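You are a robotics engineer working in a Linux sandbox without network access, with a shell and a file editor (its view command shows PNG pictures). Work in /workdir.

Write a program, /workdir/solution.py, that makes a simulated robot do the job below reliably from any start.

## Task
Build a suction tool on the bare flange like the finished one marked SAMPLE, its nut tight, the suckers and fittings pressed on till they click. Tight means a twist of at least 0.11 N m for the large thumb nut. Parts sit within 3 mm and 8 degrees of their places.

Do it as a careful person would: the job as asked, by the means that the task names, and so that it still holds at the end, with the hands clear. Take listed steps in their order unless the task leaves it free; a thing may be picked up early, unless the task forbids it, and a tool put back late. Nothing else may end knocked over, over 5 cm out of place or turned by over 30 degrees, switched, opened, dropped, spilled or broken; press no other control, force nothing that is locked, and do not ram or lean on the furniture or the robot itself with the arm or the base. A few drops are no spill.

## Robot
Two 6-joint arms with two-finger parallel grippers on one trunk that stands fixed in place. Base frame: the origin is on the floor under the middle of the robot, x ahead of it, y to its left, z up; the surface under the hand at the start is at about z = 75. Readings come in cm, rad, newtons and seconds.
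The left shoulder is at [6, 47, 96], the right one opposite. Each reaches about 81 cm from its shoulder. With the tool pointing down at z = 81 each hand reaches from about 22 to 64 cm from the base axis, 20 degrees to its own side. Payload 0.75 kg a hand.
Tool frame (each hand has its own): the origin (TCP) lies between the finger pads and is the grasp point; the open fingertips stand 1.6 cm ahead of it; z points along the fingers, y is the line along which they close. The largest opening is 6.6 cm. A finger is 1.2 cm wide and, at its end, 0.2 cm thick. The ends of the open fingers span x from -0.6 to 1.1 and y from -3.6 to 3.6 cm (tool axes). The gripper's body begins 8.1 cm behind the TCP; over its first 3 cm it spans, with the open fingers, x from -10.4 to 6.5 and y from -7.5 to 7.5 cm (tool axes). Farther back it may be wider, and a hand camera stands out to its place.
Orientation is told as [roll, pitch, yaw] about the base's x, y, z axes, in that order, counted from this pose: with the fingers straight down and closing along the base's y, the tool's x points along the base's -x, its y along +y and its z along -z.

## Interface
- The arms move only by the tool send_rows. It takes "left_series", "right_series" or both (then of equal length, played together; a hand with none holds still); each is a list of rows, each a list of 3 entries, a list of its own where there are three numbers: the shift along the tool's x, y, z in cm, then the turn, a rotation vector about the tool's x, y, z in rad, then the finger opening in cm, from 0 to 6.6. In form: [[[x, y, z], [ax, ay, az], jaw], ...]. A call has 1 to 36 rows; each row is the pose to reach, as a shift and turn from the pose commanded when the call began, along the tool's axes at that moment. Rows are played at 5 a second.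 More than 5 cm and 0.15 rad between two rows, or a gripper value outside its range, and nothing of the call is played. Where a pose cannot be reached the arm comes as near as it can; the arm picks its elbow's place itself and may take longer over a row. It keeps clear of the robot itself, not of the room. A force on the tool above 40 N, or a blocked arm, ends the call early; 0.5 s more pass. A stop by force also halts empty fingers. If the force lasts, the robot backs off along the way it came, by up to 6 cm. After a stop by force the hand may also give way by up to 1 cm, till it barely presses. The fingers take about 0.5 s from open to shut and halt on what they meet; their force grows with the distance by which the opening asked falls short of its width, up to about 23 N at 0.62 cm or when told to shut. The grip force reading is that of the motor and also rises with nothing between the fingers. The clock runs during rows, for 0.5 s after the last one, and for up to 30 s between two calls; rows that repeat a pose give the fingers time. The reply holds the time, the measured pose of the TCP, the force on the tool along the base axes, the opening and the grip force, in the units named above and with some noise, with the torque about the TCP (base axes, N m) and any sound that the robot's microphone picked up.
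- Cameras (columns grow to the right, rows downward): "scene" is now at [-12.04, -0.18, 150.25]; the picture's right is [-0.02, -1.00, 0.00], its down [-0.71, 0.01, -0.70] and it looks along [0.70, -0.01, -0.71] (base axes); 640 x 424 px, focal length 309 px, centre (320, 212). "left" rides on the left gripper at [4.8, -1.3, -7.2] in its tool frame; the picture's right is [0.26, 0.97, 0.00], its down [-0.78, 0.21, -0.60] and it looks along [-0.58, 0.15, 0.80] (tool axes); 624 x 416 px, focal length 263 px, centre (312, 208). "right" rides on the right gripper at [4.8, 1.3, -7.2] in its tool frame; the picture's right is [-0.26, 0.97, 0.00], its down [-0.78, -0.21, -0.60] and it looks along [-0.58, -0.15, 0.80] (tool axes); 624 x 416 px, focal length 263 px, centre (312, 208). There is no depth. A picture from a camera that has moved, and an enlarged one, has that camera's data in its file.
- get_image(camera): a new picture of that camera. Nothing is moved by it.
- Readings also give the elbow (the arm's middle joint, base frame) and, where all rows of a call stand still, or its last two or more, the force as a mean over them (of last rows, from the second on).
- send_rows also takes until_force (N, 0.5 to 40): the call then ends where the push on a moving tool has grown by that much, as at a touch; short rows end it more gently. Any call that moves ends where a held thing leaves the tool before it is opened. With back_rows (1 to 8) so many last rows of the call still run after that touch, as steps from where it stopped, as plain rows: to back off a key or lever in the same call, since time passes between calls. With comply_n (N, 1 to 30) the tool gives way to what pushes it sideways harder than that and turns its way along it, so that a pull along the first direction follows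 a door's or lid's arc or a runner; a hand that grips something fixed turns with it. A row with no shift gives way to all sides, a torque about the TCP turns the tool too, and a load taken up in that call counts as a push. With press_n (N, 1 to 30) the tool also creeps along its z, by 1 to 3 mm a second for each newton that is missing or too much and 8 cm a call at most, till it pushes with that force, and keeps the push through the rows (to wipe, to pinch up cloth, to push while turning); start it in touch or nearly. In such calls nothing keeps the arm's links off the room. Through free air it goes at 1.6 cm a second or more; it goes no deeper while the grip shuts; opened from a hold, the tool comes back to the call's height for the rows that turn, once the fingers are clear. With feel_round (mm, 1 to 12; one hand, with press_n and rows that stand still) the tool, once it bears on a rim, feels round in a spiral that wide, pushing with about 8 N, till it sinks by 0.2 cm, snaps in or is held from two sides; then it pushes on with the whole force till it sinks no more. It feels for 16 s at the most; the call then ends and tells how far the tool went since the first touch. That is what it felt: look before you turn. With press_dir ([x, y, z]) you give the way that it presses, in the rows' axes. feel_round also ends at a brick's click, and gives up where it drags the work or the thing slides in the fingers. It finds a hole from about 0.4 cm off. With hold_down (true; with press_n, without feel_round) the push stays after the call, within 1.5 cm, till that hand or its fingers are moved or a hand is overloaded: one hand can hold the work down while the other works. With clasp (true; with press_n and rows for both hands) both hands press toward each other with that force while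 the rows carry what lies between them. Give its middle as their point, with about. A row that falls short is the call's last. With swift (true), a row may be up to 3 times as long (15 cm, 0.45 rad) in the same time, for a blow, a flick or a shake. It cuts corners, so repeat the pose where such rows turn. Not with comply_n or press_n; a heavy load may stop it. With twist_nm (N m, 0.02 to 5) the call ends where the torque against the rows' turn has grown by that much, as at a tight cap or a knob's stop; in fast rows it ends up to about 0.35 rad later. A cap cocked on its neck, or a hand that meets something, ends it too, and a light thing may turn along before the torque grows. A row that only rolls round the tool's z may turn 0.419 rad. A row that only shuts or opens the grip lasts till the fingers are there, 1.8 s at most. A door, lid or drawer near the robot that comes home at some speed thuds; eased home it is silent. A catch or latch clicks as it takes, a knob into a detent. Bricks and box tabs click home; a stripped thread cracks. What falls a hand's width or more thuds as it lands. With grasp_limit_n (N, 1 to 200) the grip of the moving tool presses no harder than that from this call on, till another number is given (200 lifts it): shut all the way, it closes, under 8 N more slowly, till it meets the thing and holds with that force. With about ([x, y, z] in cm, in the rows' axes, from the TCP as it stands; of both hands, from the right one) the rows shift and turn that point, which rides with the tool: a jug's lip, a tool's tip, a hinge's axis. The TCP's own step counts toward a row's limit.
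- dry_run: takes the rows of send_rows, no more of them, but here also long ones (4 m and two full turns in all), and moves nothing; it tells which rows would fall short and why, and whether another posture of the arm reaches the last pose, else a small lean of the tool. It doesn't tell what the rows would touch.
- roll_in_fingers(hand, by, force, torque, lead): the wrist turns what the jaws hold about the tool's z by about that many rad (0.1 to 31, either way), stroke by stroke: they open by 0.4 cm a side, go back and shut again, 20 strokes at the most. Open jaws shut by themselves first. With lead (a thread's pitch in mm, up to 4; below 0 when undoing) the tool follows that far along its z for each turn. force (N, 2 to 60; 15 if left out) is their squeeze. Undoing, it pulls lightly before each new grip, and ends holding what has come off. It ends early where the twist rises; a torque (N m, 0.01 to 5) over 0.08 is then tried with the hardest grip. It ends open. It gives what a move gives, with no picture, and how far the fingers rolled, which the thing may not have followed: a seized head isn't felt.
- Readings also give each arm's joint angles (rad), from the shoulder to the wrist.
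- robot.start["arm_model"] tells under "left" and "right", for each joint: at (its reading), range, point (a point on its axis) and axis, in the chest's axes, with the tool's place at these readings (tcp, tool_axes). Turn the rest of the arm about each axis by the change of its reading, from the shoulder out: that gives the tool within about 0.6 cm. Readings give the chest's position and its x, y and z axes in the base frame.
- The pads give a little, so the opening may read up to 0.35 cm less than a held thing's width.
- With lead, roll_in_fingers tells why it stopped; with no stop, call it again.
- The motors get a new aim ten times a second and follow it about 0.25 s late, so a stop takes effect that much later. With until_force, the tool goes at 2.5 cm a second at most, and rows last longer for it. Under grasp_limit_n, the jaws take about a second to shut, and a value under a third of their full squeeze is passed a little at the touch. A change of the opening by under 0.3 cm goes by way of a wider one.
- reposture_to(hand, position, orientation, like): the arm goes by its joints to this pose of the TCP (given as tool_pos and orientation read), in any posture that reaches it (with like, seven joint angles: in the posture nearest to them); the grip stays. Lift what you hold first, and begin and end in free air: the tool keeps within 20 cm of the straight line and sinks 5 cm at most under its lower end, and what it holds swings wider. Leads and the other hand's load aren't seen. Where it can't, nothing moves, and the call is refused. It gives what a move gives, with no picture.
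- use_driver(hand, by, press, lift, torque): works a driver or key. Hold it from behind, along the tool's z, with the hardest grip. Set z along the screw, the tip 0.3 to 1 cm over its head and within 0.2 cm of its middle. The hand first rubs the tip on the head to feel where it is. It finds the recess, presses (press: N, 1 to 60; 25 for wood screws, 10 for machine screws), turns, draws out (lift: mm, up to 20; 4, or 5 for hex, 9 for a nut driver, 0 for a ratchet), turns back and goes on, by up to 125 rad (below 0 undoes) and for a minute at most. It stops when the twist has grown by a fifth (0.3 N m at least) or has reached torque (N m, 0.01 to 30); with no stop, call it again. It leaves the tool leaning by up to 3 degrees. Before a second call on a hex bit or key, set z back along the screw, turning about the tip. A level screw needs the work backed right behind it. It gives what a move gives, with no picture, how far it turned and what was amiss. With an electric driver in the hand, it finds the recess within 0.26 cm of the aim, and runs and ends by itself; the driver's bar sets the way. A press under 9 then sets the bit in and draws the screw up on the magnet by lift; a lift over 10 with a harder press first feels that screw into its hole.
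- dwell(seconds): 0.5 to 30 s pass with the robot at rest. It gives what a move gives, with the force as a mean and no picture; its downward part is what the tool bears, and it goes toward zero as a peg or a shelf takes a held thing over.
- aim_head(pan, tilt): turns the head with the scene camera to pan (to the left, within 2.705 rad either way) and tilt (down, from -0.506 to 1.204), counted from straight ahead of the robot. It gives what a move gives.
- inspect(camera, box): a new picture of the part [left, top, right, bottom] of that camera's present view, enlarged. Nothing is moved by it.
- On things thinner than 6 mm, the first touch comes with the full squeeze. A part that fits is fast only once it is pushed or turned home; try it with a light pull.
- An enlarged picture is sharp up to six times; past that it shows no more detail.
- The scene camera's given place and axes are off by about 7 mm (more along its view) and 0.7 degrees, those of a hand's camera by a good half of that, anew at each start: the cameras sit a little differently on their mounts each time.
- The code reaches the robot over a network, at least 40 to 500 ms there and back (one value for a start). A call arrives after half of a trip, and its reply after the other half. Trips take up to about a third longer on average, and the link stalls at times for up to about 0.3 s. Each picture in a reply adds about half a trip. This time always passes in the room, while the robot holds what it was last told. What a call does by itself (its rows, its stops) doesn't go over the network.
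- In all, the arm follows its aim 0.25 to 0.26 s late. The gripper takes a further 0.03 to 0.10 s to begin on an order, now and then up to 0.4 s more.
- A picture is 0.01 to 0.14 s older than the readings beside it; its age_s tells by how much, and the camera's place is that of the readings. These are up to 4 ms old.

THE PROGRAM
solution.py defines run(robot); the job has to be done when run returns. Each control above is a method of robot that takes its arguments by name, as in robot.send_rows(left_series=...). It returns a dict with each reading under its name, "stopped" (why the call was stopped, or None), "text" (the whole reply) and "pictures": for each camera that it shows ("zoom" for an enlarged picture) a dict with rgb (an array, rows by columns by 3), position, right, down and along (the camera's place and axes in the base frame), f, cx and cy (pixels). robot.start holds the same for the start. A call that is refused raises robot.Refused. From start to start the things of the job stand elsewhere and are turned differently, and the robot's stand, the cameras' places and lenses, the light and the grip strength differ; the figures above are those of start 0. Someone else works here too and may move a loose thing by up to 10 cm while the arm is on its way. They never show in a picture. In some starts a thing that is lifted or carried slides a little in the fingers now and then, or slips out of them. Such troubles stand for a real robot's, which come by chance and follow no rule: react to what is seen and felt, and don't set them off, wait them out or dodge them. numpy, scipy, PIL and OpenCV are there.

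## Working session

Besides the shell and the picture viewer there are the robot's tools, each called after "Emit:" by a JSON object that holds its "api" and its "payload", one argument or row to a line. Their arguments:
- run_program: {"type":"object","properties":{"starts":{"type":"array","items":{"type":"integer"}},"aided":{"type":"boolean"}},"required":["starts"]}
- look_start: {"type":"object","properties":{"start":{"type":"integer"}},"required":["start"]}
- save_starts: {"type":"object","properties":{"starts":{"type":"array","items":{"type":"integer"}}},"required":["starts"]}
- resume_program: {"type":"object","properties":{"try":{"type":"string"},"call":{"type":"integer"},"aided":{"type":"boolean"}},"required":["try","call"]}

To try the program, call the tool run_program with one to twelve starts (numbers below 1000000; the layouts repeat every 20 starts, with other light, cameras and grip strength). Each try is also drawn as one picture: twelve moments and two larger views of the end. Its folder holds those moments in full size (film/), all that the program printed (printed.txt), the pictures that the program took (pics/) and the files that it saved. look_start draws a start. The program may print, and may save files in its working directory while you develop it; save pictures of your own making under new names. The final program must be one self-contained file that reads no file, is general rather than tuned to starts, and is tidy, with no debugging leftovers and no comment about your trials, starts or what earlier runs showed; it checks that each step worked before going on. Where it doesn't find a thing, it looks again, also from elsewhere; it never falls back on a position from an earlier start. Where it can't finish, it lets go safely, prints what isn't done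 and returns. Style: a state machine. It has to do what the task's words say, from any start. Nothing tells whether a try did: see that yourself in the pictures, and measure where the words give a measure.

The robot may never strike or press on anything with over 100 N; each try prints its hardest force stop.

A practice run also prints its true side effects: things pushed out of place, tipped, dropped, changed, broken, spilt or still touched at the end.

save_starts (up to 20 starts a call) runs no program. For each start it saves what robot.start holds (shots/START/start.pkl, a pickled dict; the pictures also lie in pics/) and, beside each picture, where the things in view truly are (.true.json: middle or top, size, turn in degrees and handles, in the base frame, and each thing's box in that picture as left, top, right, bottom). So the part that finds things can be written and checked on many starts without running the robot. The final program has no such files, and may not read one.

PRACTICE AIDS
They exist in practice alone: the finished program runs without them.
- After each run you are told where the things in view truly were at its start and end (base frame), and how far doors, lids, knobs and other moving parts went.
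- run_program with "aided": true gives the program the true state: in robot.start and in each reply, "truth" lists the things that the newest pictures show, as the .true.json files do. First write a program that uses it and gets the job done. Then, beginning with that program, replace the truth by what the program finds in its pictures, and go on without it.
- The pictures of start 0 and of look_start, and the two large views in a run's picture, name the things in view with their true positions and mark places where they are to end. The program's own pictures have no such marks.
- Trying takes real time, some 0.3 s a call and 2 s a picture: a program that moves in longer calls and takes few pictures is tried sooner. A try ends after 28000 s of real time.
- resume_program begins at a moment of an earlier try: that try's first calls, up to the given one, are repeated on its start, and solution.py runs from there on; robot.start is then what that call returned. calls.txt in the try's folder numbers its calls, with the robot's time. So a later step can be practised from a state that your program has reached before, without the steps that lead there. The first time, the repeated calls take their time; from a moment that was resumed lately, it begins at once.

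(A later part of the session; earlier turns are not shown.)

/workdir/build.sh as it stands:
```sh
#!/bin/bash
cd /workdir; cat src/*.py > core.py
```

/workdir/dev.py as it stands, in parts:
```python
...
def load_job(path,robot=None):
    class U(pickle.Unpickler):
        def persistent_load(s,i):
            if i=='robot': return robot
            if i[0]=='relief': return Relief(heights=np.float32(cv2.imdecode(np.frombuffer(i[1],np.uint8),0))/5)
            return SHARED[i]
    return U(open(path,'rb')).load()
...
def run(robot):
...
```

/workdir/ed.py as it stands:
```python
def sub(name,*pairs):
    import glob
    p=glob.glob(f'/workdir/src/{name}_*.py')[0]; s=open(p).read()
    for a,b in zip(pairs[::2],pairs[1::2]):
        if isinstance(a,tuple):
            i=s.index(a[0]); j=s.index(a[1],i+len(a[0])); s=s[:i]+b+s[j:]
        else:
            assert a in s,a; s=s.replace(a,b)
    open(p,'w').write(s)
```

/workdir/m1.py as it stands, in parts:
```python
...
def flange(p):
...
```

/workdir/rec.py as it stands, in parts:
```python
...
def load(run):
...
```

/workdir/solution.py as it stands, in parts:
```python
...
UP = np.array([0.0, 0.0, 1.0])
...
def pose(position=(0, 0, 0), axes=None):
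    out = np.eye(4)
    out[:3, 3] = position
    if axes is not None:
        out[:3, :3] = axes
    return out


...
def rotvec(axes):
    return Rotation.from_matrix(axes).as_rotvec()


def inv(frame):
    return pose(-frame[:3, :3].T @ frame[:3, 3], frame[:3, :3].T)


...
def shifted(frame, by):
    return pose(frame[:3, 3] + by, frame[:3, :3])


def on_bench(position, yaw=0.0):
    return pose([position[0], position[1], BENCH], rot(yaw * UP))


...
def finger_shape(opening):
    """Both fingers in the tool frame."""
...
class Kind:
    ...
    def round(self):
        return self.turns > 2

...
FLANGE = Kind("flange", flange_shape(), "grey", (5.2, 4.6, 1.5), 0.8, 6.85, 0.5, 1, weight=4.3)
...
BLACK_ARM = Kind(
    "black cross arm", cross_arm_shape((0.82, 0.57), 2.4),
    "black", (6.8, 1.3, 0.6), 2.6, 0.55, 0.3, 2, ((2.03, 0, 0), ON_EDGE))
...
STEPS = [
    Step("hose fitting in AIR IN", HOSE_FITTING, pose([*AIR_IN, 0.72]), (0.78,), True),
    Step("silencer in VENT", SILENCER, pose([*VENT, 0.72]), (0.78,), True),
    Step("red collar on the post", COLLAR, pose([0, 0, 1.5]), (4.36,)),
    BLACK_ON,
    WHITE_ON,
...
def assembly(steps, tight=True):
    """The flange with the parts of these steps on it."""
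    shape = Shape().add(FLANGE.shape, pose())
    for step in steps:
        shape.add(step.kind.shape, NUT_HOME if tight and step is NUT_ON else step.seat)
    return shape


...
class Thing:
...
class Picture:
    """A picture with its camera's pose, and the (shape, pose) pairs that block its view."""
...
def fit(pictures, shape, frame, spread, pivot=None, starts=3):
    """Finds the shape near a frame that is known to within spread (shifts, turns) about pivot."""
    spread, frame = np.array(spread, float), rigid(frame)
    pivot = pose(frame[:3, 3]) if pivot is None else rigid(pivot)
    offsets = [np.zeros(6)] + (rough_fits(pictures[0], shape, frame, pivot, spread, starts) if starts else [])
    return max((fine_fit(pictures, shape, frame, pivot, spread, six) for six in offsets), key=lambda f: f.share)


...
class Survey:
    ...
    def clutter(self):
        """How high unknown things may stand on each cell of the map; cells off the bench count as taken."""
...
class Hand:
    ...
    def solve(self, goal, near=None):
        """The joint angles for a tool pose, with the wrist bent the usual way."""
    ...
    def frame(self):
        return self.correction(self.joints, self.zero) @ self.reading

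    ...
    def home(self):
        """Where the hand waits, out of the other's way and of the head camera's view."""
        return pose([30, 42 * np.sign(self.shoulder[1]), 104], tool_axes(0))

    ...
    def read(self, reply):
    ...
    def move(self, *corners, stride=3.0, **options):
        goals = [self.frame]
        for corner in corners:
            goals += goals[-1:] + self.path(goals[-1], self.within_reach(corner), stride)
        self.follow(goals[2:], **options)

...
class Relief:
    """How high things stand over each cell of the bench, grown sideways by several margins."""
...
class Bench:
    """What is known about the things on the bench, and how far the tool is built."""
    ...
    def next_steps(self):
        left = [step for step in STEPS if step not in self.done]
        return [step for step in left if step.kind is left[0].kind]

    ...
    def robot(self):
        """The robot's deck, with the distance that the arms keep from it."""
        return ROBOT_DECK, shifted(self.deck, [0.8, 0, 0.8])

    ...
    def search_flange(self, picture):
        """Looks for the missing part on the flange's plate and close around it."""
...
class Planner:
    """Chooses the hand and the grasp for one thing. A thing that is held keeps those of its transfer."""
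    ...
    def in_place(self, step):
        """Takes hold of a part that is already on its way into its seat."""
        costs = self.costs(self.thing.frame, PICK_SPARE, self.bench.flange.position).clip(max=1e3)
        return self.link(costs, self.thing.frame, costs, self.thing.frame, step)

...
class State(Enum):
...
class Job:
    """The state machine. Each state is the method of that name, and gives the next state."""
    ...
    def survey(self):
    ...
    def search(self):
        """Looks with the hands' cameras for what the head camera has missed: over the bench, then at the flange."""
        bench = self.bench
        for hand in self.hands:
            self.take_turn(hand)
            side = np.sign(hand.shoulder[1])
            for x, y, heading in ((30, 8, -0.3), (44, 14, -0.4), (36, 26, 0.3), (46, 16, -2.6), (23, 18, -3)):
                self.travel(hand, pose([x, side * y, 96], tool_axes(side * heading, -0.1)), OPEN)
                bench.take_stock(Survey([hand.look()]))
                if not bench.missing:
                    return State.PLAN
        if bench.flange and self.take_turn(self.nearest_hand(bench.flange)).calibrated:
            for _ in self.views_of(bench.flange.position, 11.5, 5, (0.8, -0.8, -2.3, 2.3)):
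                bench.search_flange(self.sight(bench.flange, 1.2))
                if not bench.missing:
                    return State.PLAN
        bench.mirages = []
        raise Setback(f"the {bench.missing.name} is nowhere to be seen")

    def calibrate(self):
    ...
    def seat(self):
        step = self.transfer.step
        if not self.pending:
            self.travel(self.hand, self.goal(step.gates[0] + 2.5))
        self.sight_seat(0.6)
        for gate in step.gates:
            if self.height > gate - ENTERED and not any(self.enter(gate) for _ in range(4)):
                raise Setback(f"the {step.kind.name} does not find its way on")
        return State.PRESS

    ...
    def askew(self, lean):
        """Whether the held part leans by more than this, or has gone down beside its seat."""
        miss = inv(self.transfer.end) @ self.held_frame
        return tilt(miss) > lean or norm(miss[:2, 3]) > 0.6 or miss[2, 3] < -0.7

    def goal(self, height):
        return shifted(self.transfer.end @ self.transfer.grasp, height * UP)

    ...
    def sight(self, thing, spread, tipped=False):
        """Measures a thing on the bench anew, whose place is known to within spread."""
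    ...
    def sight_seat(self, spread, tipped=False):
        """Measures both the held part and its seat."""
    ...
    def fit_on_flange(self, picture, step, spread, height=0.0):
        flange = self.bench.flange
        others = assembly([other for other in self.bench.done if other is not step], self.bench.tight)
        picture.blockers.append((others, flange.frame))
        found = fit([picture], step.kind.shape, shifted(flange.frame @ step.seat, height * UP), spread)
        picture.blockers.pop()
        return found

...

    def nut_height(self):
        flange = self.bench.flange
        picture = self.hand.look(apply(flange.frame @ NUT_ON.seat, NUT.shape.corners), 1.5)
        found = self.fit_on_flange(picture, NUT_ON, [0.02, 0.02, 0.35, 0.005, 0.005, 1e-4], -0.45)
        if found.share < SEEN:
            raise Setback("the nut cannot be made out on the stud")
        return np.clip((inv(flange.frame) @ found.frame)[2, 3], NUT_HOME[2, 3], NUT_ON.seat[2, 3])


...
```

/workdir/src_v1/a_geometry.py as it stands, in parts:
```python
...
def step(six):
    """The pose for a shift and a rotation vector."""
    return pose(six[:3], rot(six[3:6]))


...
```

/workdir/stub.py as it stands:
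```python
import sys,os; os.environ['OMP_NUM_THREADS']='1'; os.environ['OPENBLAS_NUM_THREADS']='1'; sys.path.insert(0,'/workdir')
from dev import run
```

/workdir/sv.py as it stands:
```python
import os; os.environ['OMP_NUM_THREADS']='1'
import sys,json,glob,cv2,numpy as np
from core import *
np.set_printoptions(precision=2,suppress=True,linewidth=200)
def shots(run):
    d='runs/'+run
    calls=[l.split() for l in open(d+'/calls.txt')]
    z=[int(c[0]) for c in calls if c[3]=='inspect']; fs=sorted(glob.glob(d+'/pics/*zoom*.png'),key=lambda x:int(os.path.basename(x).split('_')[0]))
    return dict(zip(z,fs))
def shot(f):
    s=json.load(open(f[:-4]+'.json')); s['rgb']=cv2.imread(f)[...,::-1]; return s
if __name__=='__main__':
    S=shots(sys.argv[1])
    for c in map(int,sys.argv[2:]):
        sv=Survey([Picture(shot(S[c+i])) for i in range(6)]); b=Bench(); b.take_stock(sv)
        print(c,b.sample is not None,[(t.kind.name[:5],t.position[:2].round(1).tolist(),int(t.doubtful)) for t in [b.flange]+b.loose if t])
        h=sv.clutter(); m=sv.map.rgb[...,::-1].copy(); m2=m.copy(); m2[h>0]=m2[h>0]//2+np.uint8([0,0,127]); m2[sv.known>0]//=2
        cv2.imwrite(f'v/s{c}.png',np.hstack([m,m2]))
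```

View /workdir/v/a.png

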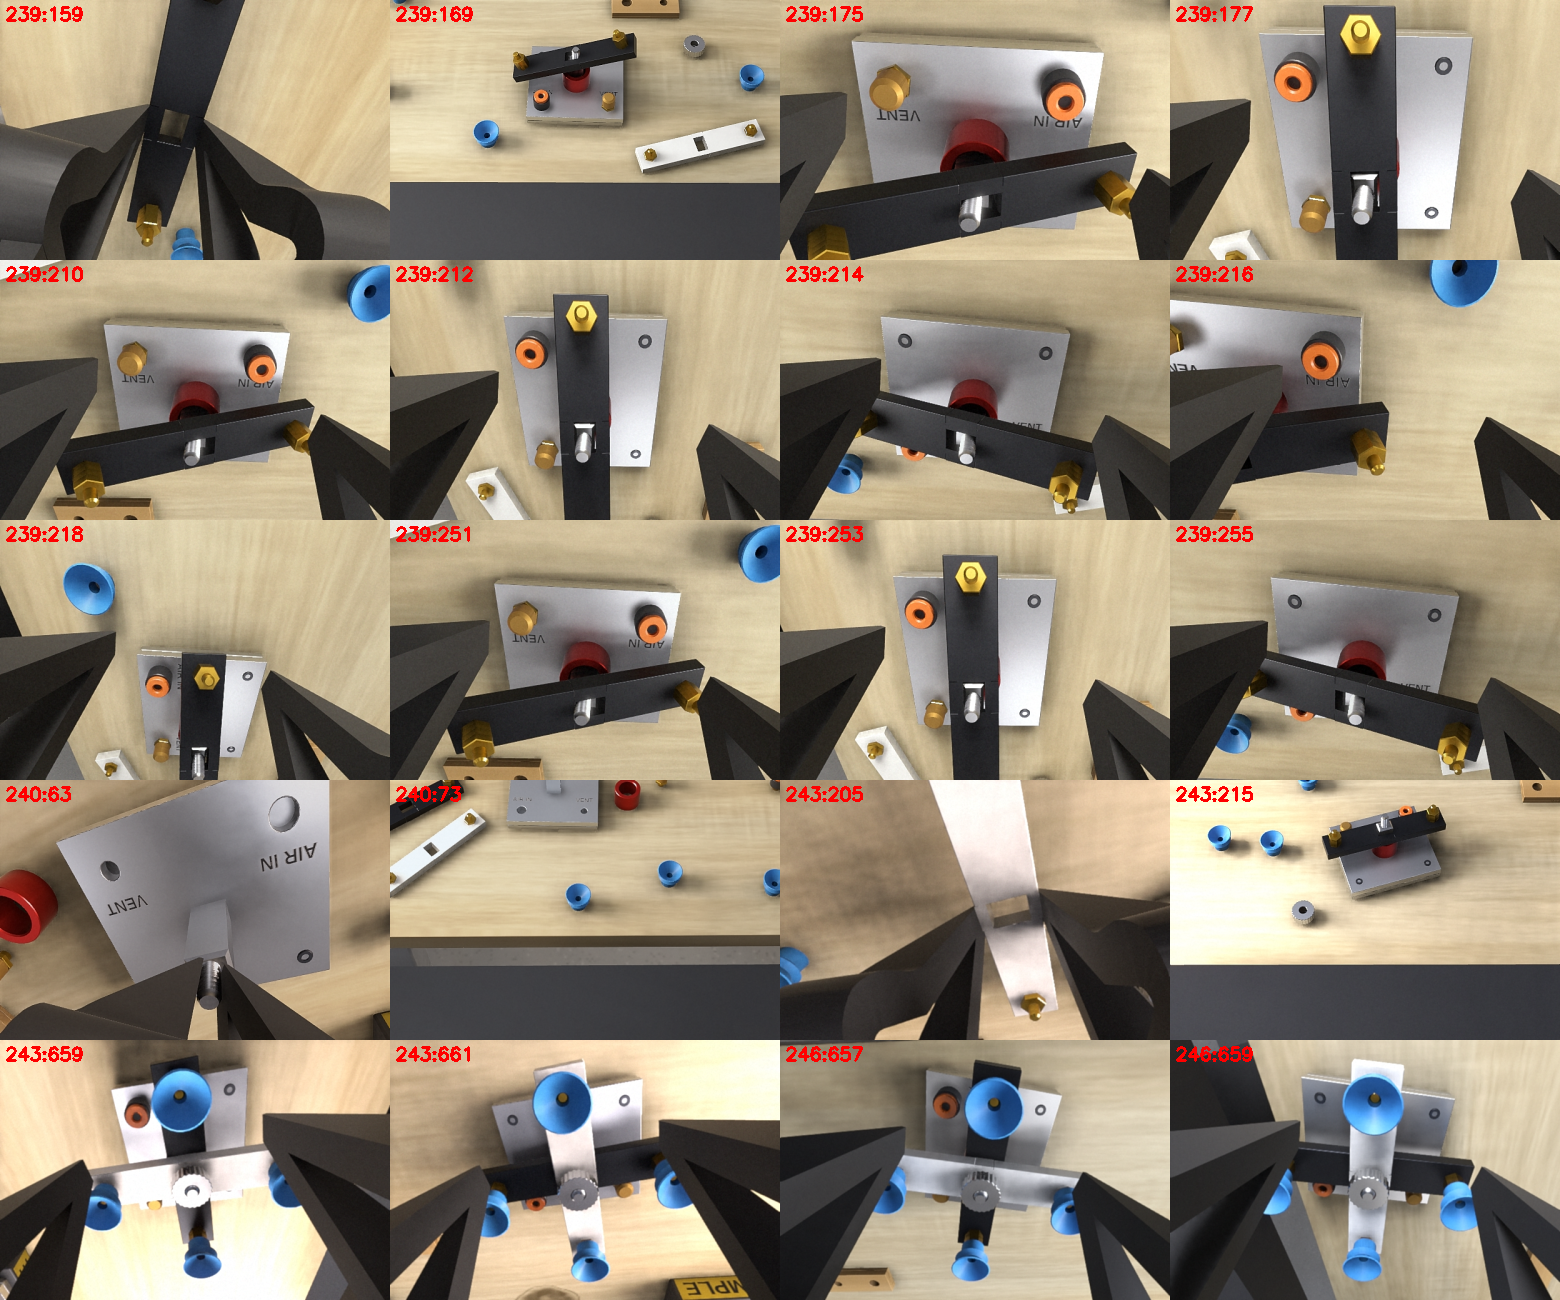

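```bash
cd /workdir; python - <<'E'
from ed import sub
sub('g','''                bench.search_flange(self.sight(bench.flange, 1.2))
''','''                picture, step = self.sight(bench.flange, 1.2), bench.next_steps[0]
                caught = None if step.kind.round else self.find_on_stud(picture, step)
                if caught:
                    self.pending, self.transfer = step, Planner(bench, self.hands, caught).in_place(step)
                    return State.PICK
                bench.search_flange(picture)
''',
'''        self.sight_seat(0.6)
''','''        self.sight_seat(0.6)
        if self.pending and not step.kind.round and self.askew(0.08):
            self.hand.move(self.goal(step.gates[-1] + 0.5), stride=0.3, push=0)
''',
'''    def nut_height(self):''','''    def find_on_stud(self, picture, step):
        """This step's cross arm, if it has fallen over the stud and hangs there."""
        spread = [0.4, 0.3, 0.4, 0.15, 0.2, 0.15]
        fits = [self.fit_on_flange(picture, step, spread, share * step.gates[-1]) for share in (0, 0.5, 0.8, 1.1)]
        found = max(fits, key=lambda one: one.share)
        return Thing(step.kind, step.kind.shape, found.frame) if found.share > 0.55 else None

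    def nut_height(self):''')
E
./build.sh; timeout 60 python - <<'E'
from sv import *
import pickle,types
st=pickle.load(open('shots/229/start.pkl','rb')); j=Job(types.SimpleNamespace(start=st)); b=j.bench; b.done=list(STEPS[:3]); S=shots('058_start239'); step=STEPS[3]; print(step.gates)
for c in (210,212,214,251,253):
    p=Picture(shot(S[c])); h=j.hands[0]; p.blockers=[(finger_shape(6.6),p.frame@inv(h.mount))]; sh=assembly(b.done)
    f=fit([p],sh,on_bench([33,1.2],np.radians(-92)),[1.2,1.2,.6,.05,.05,.07],pose([33,1.2,77])); b.flange=Thing(FLANGE,sh,f.frame)
    t=j.find_on_stud(p,step); m=t and inv(f.frame@step.seat)@t.frame
    print(c,round(f.share,2),t and (m[:3,3],rotvec(m[:3,:3])),[round(j.fit_on_flange(p,step,[0.4,0.3,0.4,0.15,0.2,0.15],s*step.gates[-1]).share,2) for s in (0,.5,.8,1.1)], j.find_on_stud(p,STEPS[4]))
E
cat > resume.py <<'E'
from dev import *
import dev,glob
def go(robot,now):
    robot.start=pickle.load(open('/workdir/shots/239/start.pkl','rb'))
    dev.T0=time.time()-5000+420
    j=Job(robot); j.bench.done=list(STEPS[:3])
    for h in j.hands:
        h.read(robot.reposture_to(hand=h.side,position=h.home[:3,3].tolist(),orientation=[0,0,0],like=h.solve(h.home,h.model['at']).tolist())); h.command=h.home
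    j.bench.flange_was=on_bench([33,1.2],np.radians(-92))
    j.survey(); j.bench.loose=[t for t in j.bench.loose if t.kind is not BLACK_ARM]
    j.bench.clutter=Relief([(BLACK_ARM.shape,shifted(j.bench.flange.frame@STEPS[3].seat,2.5*UP))],j.bench.clutter.heights.copy()); old=Relief()
    j.calibrate(); j.calibrate(); j.bench.clutter=old
    c=Job.completed
    Job.completed=lambda s:(c(s),State.FINISH)[1]
    Bench.take_stock=lambda b,s:None; core.Survey=lambda p:None
    core.PATIENCE=9
    j.run(State.SEARCH)
E
cp stub.py solution.py; sed -n '160,167p' runs/058_start239/calls.txt
```

```text
(3.76, 1.96)
210 0.56 (array([-0.01, -0.04,  1.61]), array([-0.09, -0.37,  0.01])) [np.float64(0.45), np.float64(0.43), np.float64(0.5), np.float64(0.62)] None
212 0.61 (array([-0.05,  0.02,  1.56]), array([-0.07, -0.37,  0.01])) [np.float64(0.75), np.float64(0.76), np.float64(0.77), np.float64(0.76)] None
214 0.48 (array([-0.03,  0.  ,  1.51]), array([-0.06, -0.36,  0.  ])) [np.float64(0.5), np.float64(0.48), np.float64(0.75), np.float64(0.75)] None
251 0.57 (array([-0.04, -0.06,  1.62]), array([-0.09, -0.36,  0.02])) [np.float64(0.46), np.float64(0.52), np.float64(0.62), np.float64(0.4)] None
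253 0.6 (array([-0.06,  0.02,  1.57]), array([-0.07, -0.37,  0.01])) [np.float64(0.72), np.float64(0.73), np.float64(0.74), np.float64(0.74)] None
160 291.1 s send_rows
161 292.1 s send_rows
162 293.9 s send_rows
163 295.7 s send_rows
164 297.7 s send_rows
165 302.2 s send_rows
166 303.4 s aim_head
167 303.7 s get_image
```

Emit:
{"api": "save_starts", "payload": {
  "starts": [239]
}}

```text
shots/239: start.pkl, pics/000_scene.true.json, pics/000_right.true.json, pics/000_left.true.json
```

```bash
cd /workdir; sed -i 's/\[0.4, 0.3, 0.4, 0.15, 0.2, 0.15\]/[0.3, 0.2, 0.4, 0.15, 0.28, 0.15]/' src/g_job.py; ./build.sh; sed -i 's/2.5\*UP/3.5*UP/' resume.py; grep -c "0.28, 0.15" core.py
```

```text
1
```

Emit:
{"api": "resume_program", "payload": {
  "try": "058_start239",
  "call": 165
}}

```text
start 239: the program ran to its end; ended at 448 s after 67 calls; force stops 0; side effects: st lower is still touched; picture: runs/060_start239/film.png
truly, at the start (base frame, cm): bare tool flange middle [42.4, 9.9, 78.9], turned -92.0 degrees; red collar middle [33.2, 18.3, 76.2], turned -165.0 degrees; black cross arm middle [30.0, 34.2, 76.6], turned 83.0 degrees; white cross arm middle [25.7, -12.0, 76.1], turned -75.0 degrees; large thumb nut middle [38.3, -12.3, 75.7], turned 74.0 degrees; black hose fitting middle [32.7, -7.0, 76.2], turned -3.0 degrees; blue sucker middle [45.9, 22.7, 76.1], turned 27.0 degrees; blue sucker middle [26.5, 10.6, 76.1], turned 102.0 degrees; blue sucker middle [31.1, 1.6, 76.1], turned 38.0 degrees; blue sucker middle [32.6, 23.1, 76.1], turned -94.0 degrees; small wooden holder middle [44.5, -7.0, 75.5], turned -90.0 degrees; short test block middle [55.0, -15.0, 78.7], turned -93.0 degrees; lid middle [83.0, 37.0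, 96.0], turned -90.0 degrees; middle test block middle [63.0, -13.5, 79.5], turned -88.0 degrees
truly, at the end (base frame, cm): bare tool flange middle [33.0, 1.2, 78.9], turned -92.0 degrees; red collar middle [33.0, 1.1, 77.8], turned -167.0 degrees; black cross arm middle [33.1, 1.8, 82.1], turned 89.0 degrees; white cross arm middle [25.7, -12.0, 76.1], turned -75.0 degrees; large thumb nut middle [38.3, -12.3, 75.7], turned 74.0 degrees; black hose fitting middle [30.1, 4.9, 77.1], turned -166.0 degrees; brass silencer middle [29.9, -2.3, 77.1], turned 79.0 degrees; blue sucker middle [45.9, 22.7, 76.1], turned 27.0 degrees; blue sucker middle [26.5, 10.6, 76.1], turned 102.0 degrees; blue sucker middle [33.6, -18.2, 76.1], turned 23.0 degrees; blue sucker middle [32.6, 23.1, 76.1], turned -94.0 degrees; small wooden holder middle [44.5, -7.0, 75.5], turned -90.0 degrees; short test block middle [55.0, -15.0, 78.7], turned -93.0 degrees; middle test block middle [63.0, -13.5, 79.5], turned -88.0 degrees; usb stick middle [51.4, -46.7, 75.4], turned -20.0 degrees; power switch middle [64.2, -23.2, 79.8], turned to 20.0 degrees (shut 0.0, open 20.0)
truly, parts that move: speed dial turns from 0 (shut) to 70 (open) degrees: 70 at the start, 70 to 70 on the way, 70 at the end; probe button slides from 0 (shut) to 3 (open) mm: -0 at the start, -0 to -0 on the way, -0 at the end; down button slides from 0 (shut) to 3 (open) mm: -0 at the start, -0 to -0 on the way, -0 at the end; parts scale tare button slides from 0 (shut) to 2 (open) mm: -0 at the start, -0 to -0 on the way, -0 at the end; power switch turns from 0 (shut) to 20 (open) degrees: 20 at the start, 20 to 20 on the way, 20 at the end
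CRASH v.py", line 54, in g
    if after: after(r,*a,**k)
              ~~~~~^^^^^^^^^^
  File "/workdir/dev.py", line 92, in <lambda>
    hook(Job,'pick',after=lambda r,j:log('  ',j._h,'Fz',j.hand.push))
                                              ^^^^
AttributeError: 'Job' object has no attribute '_h'
```

```bash
cd /workdir; cp sol_058.py solution.py; d=$(ls -d runs/* | tail -1); echo $d; grep -v "^  stock\|^  cal" $d/dev.txt | cut -c1-200
```

```text
runs/060_start239
== SURVEY call 2 t 304.2 real 4581 
== CALIBRATE call 10 t 305.5 real 4591 
  origin [1.   0.12 0.  ] 
== CALIBRATE call 22 t 337.4 real 4611 
  origin [ 0.6  -0.07  0.  ] 
== SEARCH call 35 t 366.0 real 4632 
  sight 60 flange 0.55/736 [34.01  0.99 75.  ] [ -0.12   0.02 -92.08] 
== PICK call 60 t 434.1 real 4671 left black cross arm cost 1.2 lean 5 head -33 [33.96  1.01 80.5 ] -> [33.96  1.01 80.5 ] black cross arm on the post
  sight 62 black  0.69/313 0.69/311 0.69/311 0.73/285 [33.91  0.99 80.49] [  5.43  20.43 -90.66] 
  sight 64 black  0.73/246 [33.93  0.98 80.48] [  5.35  20.35 -90.73] 
    lined 66 [ 0.01  0.07 -0.03]
Traceback (most recent call last):
  File "/workdir/dev.py", line 110, in run
    return resume.go(robot,now)
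           ~~~~~~~~~^^^^^^^^^^^
  File "/workdir/resume.py", line 17, in go
    j.run(State.SEARCH)
    ~~~~~^^^^^^^^^^^^^^
  File "/workdir/core.py", line 1583, in run
    state = getattr(self, state.name.lower())()
  File "/workdir/dev.py", line 54, in g
    if after: after(r,*a,**k)
              ~~~~~^^^^^^^^^^
  File "/workdir/dev.py", line 92, in <lambda>
    hook(Job,'pick',after=lambda r,j:log('  ',j._h,'Fz',j.hand.push))
                                              ^^^^
AttributeError: 'Job' object has no attribute '_h'

END call 67 t 448.2 real 4679 pics 34 cpu 15 MB 262
```

```bash
cd /workdir; ls runs/060_start239/ck; sed -n 225p runs/060_start239/calls.txt; cat > resume.py <<'E'
from dev import *
import dev,glob
def go(robot,now):
    robot.start=pickle.load(open('/workdir/shots/239/start.pkl','rb'))
    dev.T0=time.time()-5000+200
    j=load_job('/workdir/runs/060_start239/ck/60_pick.pkl',robot); j._h=''
    c=Job.completed
    Job.completed=lambda s:(c(s),State.FINISH)[1]
    core.PATIENCE=12
    j.run(State.PICK)
E
cp stub.py solution.py
```

```text
10_calibrate.pkl
22_calibrate.pkl
2_survey.pkl
35_search.pkl
60_pick.pkl
225 434.4 s inspect
```

Emit:
{"api": "resume_program", "payload": {
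  "try": "060_start239",
  "call": 225
}}

```text
start 239: the program ran to its end; ended at 484 s after 31 calls; force stops 0; side effects: none; picture: runs/061_start239/film.png
truly, at the start (base frame, cm): bare tool flange middle [42.4, 9.9, 78.9], turned -92.0 degrees; red collar middle [33.2, 18.3, 76.2], turned -165.0 degrees; black cross arm middle [30.0, 34.2, 76.6], turned 83.0 degrees; white cross arm middle [25.7, -12.0, 76.1], turned -75.0 degrees; large thumb nut middle [38.3, -12.3, 75.7], turned 74.0 degrees; black hose fitting middle [32.7, -7.0, 76.2], turned -3.0 degrees; blue sucker middle [45.9, 22.7, 76.1], turned 27.0 degrees; blue sucker middle [26.5, 10.6, 76.1], turned 102.0 degrees; blue sucker middle [31.1, 1.6, 76.1], turned 38.0 degrees; blue sucker middle [32.6, 23.1, 76.1], turned -94.0 degrees; small wooden holder middle [44.5, -7.0, 75.5], turned -90.0 degrees; short test block middle [55.0, -15.0, 78.7], turned -93.0 degrees; lid middle [83.0, 37.0, 96.0], turned -90.0 degrees; middle test block middle [63.0, -13.5, 79.5], turned -88.0 degrees
truly, at the end (base frame, cm): bare tool flange middle [32.6, 1.6, 78.9], turned -93.0 degrees; red collar middle [32.6, 1.6, 77.8], turned -168.0 degrees; black cross arm middle [32.7, 1.6, 80.6], turned 87.0 degrees; white cross arm middle [25.7, -12.0, 76.1], turned -75.0 degrees; large thumb nut middle [38.3, -12.3, 75.7], turned 74.0 degrees; black hose fitting middle [29.8, 5.3, 77.1], turned -167.0 degrees; brass silencer middle [29.5, -1.8, 77.1], turned 78.0 degrees; blue sucker middle [45.9, 22.7, 76.1], turned 27.0 degrees; blue sucker middle [26.5, 10.6, 76.1], turned 102.0 degrees; blue sucker middle [33.6, -18.2, 76.1], turned 23.0 degrees; blue sucker middle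 [32.6, 23.1, 76.1], turned -94.0 degrees; usb stick middle [51.4, -46.7, 75.4], turned -20.0 degrees; speed dial middle [64.2, -35.3, 80.4], turned to 70.0 degrees (shut 0.0, open 70.0); probe button middle [64.1, -31.0, 79.8], slid to -0.0 (shut 0.0, open 0.3); down button middle [63.8, -27.7, 79.8], slid to -0.0 (shut 0.0, open 0.3)
truly, parts that move: speed dial turns from 0 (shut) to 70 (open) degrees: 70 at the start, 70 to 70 on the way, 70 at the end; probe button slides from 0 (shut) to 3 (open) mm: -0 at the start, -0 to -0 on the way, -0 at the end; down button slides from 0 (shut) to 3 (open) mm: -0 at the start, -0 to -0 on the way, -0 at the end; power switch turns from 0 (shut) to 20 (open) degrees: 20 at the start, 20 to 20 on the way, 20 at the end
```

```bash
cd /workdir; cp sol_058.py solution.py; d=$(ls -d runs/* | tail -1); echo $d; grep -v "^  stock\|^  cal" $d/dev.txt | cut -c1-200; awk 'length>127' core.py; diff sol_058.py core.py
```

```text
runs/061_start239
== PICK call 0 t None real 4800 left black cross arm cost 1.2 lean 5 head -33 [33.96  1.01 80.5 ] -> [33.96  1.01 80.5 ] black cross arm on the post
  sight 2 black  0.72/281 [33.91  1.01 80.48] [  5.44  20.42 -90.68] 
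  sight 4 black  0.73/246 [33.92  0.98 80.47] [  5.36  20.35 -90.73] 
    lined 6 [ 0.08 -0.03  0.06]
    Fz 2.9
== SEAT call 7 t 447.3 real 4808 left black cross arm cost 1.2 lean 5 head -33 [33.96  1.01 80.5 ] -> [33.96  1.01 80.5 ] black cross arm on the post
  seat 9 held 0.73/237 [0.32 0.03 1.38] [21.1 -0.7] w2.56 | fl 0.53/498 err [0.14 0.01 1.54] [-19.7   4.    1.2] Fz 2.9  
  seat 13 held 0.72/234 [0.39 0.02 1.39] [21.8 -0.6] w2.56 | fl 0.59/514 err [-0.03 -0.11  2.5 ] [-5.1 -2.6 -0. ] Fz -0.7  
    lined 14 [-0.05  0.02  0.57]
    wiggle 16 0.2 [-0.04  0.17  1.85] Fz 5.1
  seat 19 held 0.69/232 [0.48 0.02 1.38] [22.5 -0.5] w2.56 | fl 0.57/500 err [ 0.03 -0.01  1.14] [-4.8 -2.5 -0.1] Fz -0.3  
== PRESS call 19 t 461.7 real 4827 
  seat 22 held 0.67/234 [0.45 0.02 1.37] [21.8 -0.5] w2.56 | fl 0.58/484 err [0.09 0.03 0.66] [-4.  -3.3 -0. ] Fz 9.7  
    wiggle 22 0.2 [-0.04 -0.    0.65] Fz 9.7
  seat 26 held 0.68/230 [0.46 0.02 1.36] [19.9  0.1] w2.55 | fl 0.57/471 err [0.08 0.02 0.02] [-1.6 -2.5 -0.1] Fz 7.3  
  release 26 [0.08 0.02 0.02] [-1.6 -2.5 -0.1] Fz 7.3
== CHECK call 29 t 478.6 real 4845 
  sight 30 flange 0.63/588 [33.53  1.4  74.99] [ -0.05   0.06 -93.12] 
  onflange black cross arm 0.73/187 0.48/150 [-0.07  0.03 -0.08] [ 0.16  0.07 -0.08]
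== FINISH call 30 t 478.6 real 4846 
PRINT 31 Not done: white cross arm on the post, thumb nut on the stud, first sucker on the black arm, second sucker on the black arm, first sucker on the white arm, second sucker on the white arm, nut
1624c1624,1629
<                 bench.search_flange(self.sight(bench.flange, 1.2))
---
>                 picture, step = self.sight(bench.flange, 1.2), bench.next_steps[0]
>                 caught = None if step.kind.round else self.find_on_stud(picture, step)
>                 if caught:
>                     self.pending, self.transfer = step, Planner(bench, self.hands, caught).in_place(step)
>                     return State.PICK
>                 bench.search_flange(picture)
1744a1750,1751
>         if self.pending and not step.kind.round and self.askew(0.08):
>             self.hand.move(self.goal(step.gates[-1] + 0.5), stride=0.3, push=0)
2211a2219,2225
> 
>     def find_on_stud(self, picture, step):
>         """This step's cross arm, if it has fallen over the stud and hangs there."""
>         spread = [0.3, 0.2, 0.4, 0.15, 0.28, 0.15]
>         fits = [self.fit_on_flange(picture, step, spread, share * step.gates[-1]) for share in (0, 0.5, 0.8, 1.1)]
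>         found = max(fits, key=lambda one: one.share)
>         return Thing(step.kind, step.kind.shape, found.frame) if found.share > 0.55 else None
```

```bash
cd /workdir; diff sol_058.py core.py; cmp sol_058.py solution.py && echo same; python -m py_compile core.py && cp core.py solution.py; wc -l solution.py; grep -n "open(\|pickle\|truth\|imwrite" solution.py
```

```text
1624c1624,1629
<                 bench.search_flange(self.sight(bench.flange, 1.2))
---
>                 picture, step = self.sight(bench.flange, 1.2), bench.next_steps[0]
>                 caught = None if step.kind.round else self.find_on_stud(picture, step)
>                 if caught:
>                     self.pending, self.transfer = step, Planner(bench, self.hands, caught).in_place(step)
>                     return State.PICK
>                 bench.search_flange(picture)
1744a1750,1751
>         if self.pending and not step.kind.round and self.askew(0.08):
>             self.hand.move(self.goal(step.gates[-1] + 0.5), stride=0.3, push=0)
2211a2219,2225
> 
>     def find_on_stud(self, picture, step):
>         """This step's cross arm, if it has fallen over the stud and hangs there."""
>         spread = [0.3, 0.2, 0.4, 0.15, 0.28, 0.15]
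>         fits = [self.fit_on_flange(picture, step, spread, share * step.gates[-1]) for share in (0, 0.5, 0.8, 1.1)]
>         found = max(fits, key=lambda one: one.share)
>         return Thing(step.kind, step.kind.shape, found.frame) if found.share > 0.55 else None
same
2237 solution.py
```

Emit:
{"api": "run_program", "payload": {
  "starts": [259,253]
}}

```text
start 259: the program ran to its end; ended at 993 s after 609 calls; force stops 0; side effects: none; picture: runs/062_start259/film.png
truly, at the start (base frame, cm): bare tool flange middle [42.4, 9.9, 78.9], turned -92.0 degrees; red collar middle [33.2, 18.3, 76.2], turned -165.0 degrees; black cross arm middle [30.0, 34.2, 76.6], turned 83.0 degrees; white cross arm middle [25.7, -12.0, 76.1], turned -75.0 degrees; large thumb nut middle [38.3, -12.3, 75.7], turned 74.0 degrees; black hose fitting middle [32.7, -7.0, 76.2], turned -3.0 degrees; brass silencer middle [24.0, 15.1, 76.3], turned -116.0 degrees; blue sucker middle [45.9, 22.7, 76.1], turned 27.0 degrees; blue sucker middle [26.5, 10.6, 76.1], turned 102.0 degrees; blue sucker middle [31.1, 1.6, 76.1], turned 38.0 degrees; blue sucker middle [32.6, 23.1, 76.1], turned -94.0 degrees; small wooden holder middle [44.5, -7.0, 75.5], turned -90.0 degrees; short test block middle [55.0, -15.0, 78.7], turned -93.0 degrees; middle test block middle [63.0, -13.5, 79.5], turned -88.0 degrees
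truly, at the end (base frame, cm): bare tool flange middle [34.2, 3.3, 78.9], turned -104.0 degrees; red collar middle [34.2, 3.2, 77.8], turned -179.0 degrees; black cross arm middle [34.3, 3.3, 80.6], turned 77.0 degrees; white cross arm middle [34.3, 3.3, 81.1], turned 167.0 degrees; large thumb nut middle [34.2, 3.3, 81.7], turned 76.0 degrees; black hose fitting middle [32.2, 7.5, 77.1], turned -166.0 degrees; brass silencer middle [30.5, 0.5, 77.1], turned 80.0 degrees; blue sucker middle [28.8, 4.6, 82.5], turned -6.0 degrees; blue sucker middle [39.7, 2.0, 82.5], turned -19.0 degrees; blue sucker middle [33.0, -2.2, 82.5], turned 53.0 degrees; blue sucker middle [35.5, 8.7, 82.5], turned -148.0 degrees; usb stick middle [51.4, -46.7, 75.4], turned -20.0 degrees; speed dial middle [64.2, -35.3, 80.4], turned to 70.0 degrees (shut 0.0, open 70.0); probe button middle [64.1, -31.0, 79.8], slid to -0.0 (shut 0.0, open 0.3); down button middle [63.8, -27.7, 79.8], slid to -0.0 (shut 0.0, open 0.3); short test block middle [55.0, -15.0, 78.7], turned -93.0 degrees
truly, parts that move: speed dial turns from 0 (shut) to 70 (open) degrees: 70 at the start, 70 to 70 on the way, 70 at the end; probe button slides from 0 (shut) to 3 (open) mm: -0 at the start, -0 to -0 on the way, -0 at the end; down button slides from 0 (shut) to 3 (open) mm: -0 at the start, -0 to -0 on the way, -0 at the end; parts scale tare button slides from 0 (shut) to 2 (open) mm: -0 at the start, -0 to -0 on the way, -0 at the end; power switch turns from 0 (shut) to 20 (open) degrees: 20 at the start, 20 to 20 on the way, 20 at the end
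PICK: the sucker is not where it was seen
The suction tool is built.

start 253: the program ran to its end; ended at 883 s after 618 calls; force stops 0; side effects: none; picture: runs/062_start253/film.png
truly, at the start (base frame, cm): bare tool flange middle [48.7, -8.2, 78.9], turned -119.0 degrees; red collar middle [37.1, -2.4, 76.2], turned 107.0 degrees; black cross arm middle [46.5, 16.8, 76.6], turned 53.0 degrees; white cross arm middle [32.1, -22.9, 76.1], turned -103.0 degrees; large thumb nut middle [41.8, 5.8, 75.7], turned 29.0 degrees; black hose fitting middle [29.9, -6.6, 76.2], turned -154.0 degrees; brass silencer middle [46.8, -39.9, 76.3], turned 108.0 degrees; blue sucker middle [28.7, 3.8, 76.1], turned -151.0 degrees; blue sucker middle [30.7, -1.4, 76.1], turned -92.0 degrees; blue sucker middle [38.6, -8.0, 76.1], turned 165.0 degrees; blue sucker middle [42.5, -31.7, 76.1], turned 124.0 degrees; small wooden holder middle [49.5, -27.0, 75.5], turned -90.0 degrees; short test block middle [60.0, -35.0, 78.7], turned -93.0 degrees; middle test block middle [68.0, -33.5, 79.5], turned -88.0 degrees; power switch middle [69.2, -43.2, 79.8], turned to 20.0 degrees (shut 0.0, open 20.0); down button middle [68.8, -47.7, 79.8], slid to -0.0 (shut 0.0, open 0.3)
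truly, at the end (base frame, cm): bare tool flange middle [32.4, 13.8, 78.9], turned -105.0 degrees; red collar middle [32.3, 13.8, 77.8], turned 92.0 degrees; black cross arm middle [32.4, 13.8, 80.6], turned 75.0 degrees; white cross arm middle [32.4, 13.9, 81.1], turned -15.0 degrees; large thumb nut middle [32.4, 13.8, 81.7], turned -1.0 degrees; black hose fitting middle [30.4, 18.1, 77.1], turned -138.0 degrees; brass silencer middle [28.6, 11.1, 77.1], turned 141.0 degrees; blue sucker middle [33.8, 19.2, 82.5], turned -100.0 degrees; blue sucker middle [27.0, 15.4, 82.5], turned -55.0 degrees; blue sucker middle [37.8, 12.4, 82.5], turned 59.0 degrees; blue sucker middle [31.0, 8.4, 82.5], turned 157.0 degrees; small wooden holder middle [49.5, -27.0, 75.5], turned -90.0 degrees; short test block middle [60.0, -35.0, 78.7], turned -93.0 degrees
truly, parts that move: power switch turns from 0 (shut) to 20 (open) degrees: 20 at the start, 20 to 20 on the way, 20 at the end; down button slides from 0 (shut) to 3 (open) mm: -0 at the start, -0 to -0 on the way, -0 at the end; parts scale tare button slides from 0 (shut) to 2 (open) mm: -0 at the start, -0 to -0 on the way, -0 at the end
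The suction tool is built.
```

```bash
cd /workdir; cmp core.py solution.py && echo final; cat runs/062_start259/printed.txt runs/062_start253/printed.txt
```

```text
final
PICK: the sucker is not where it was seen
The suction tool is built.
The suction tool is built.
```

View /workdir/runs/062_start259/film.png

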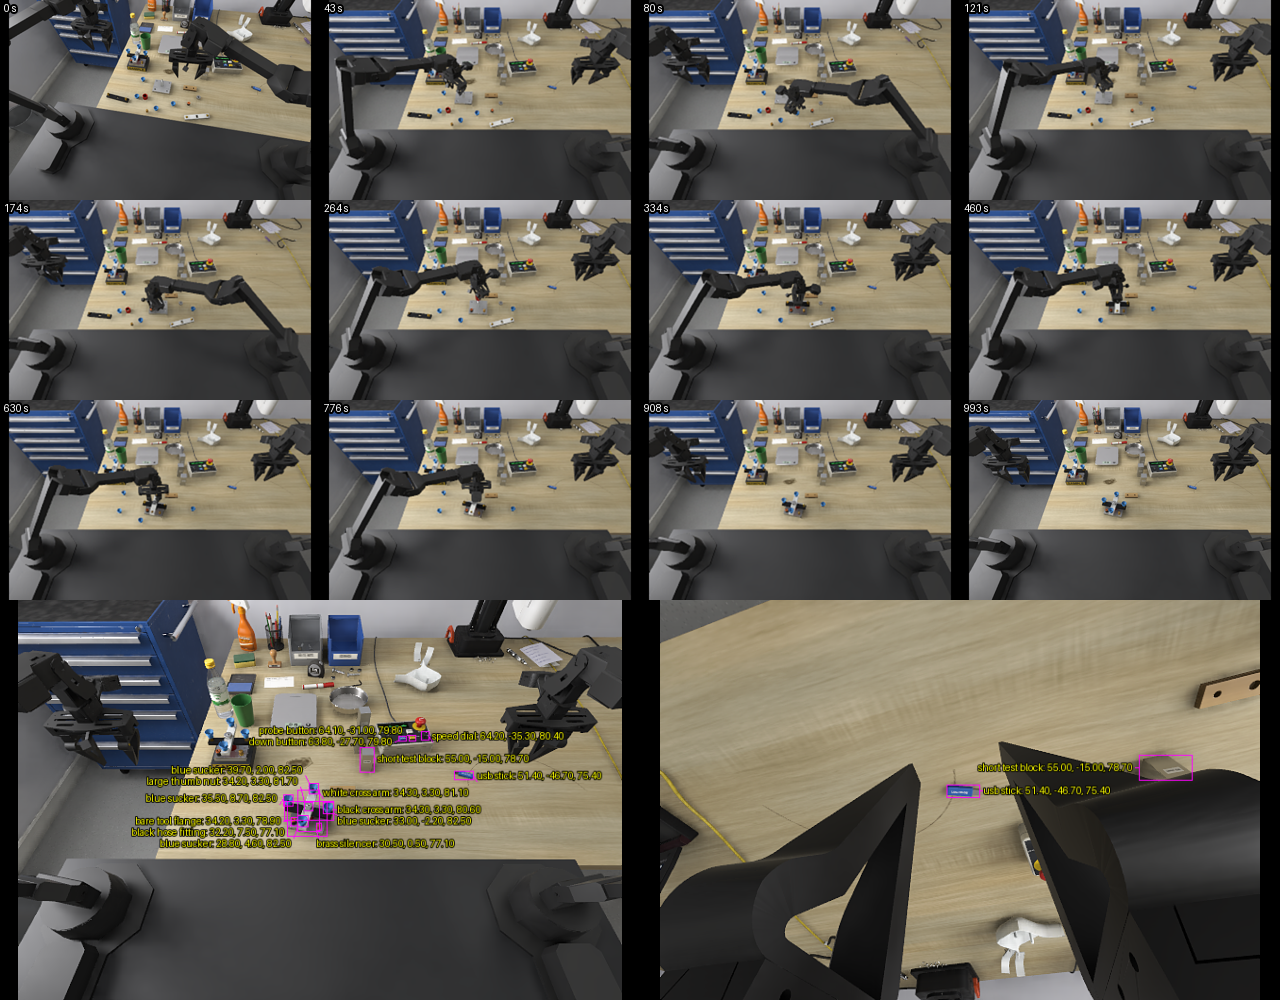

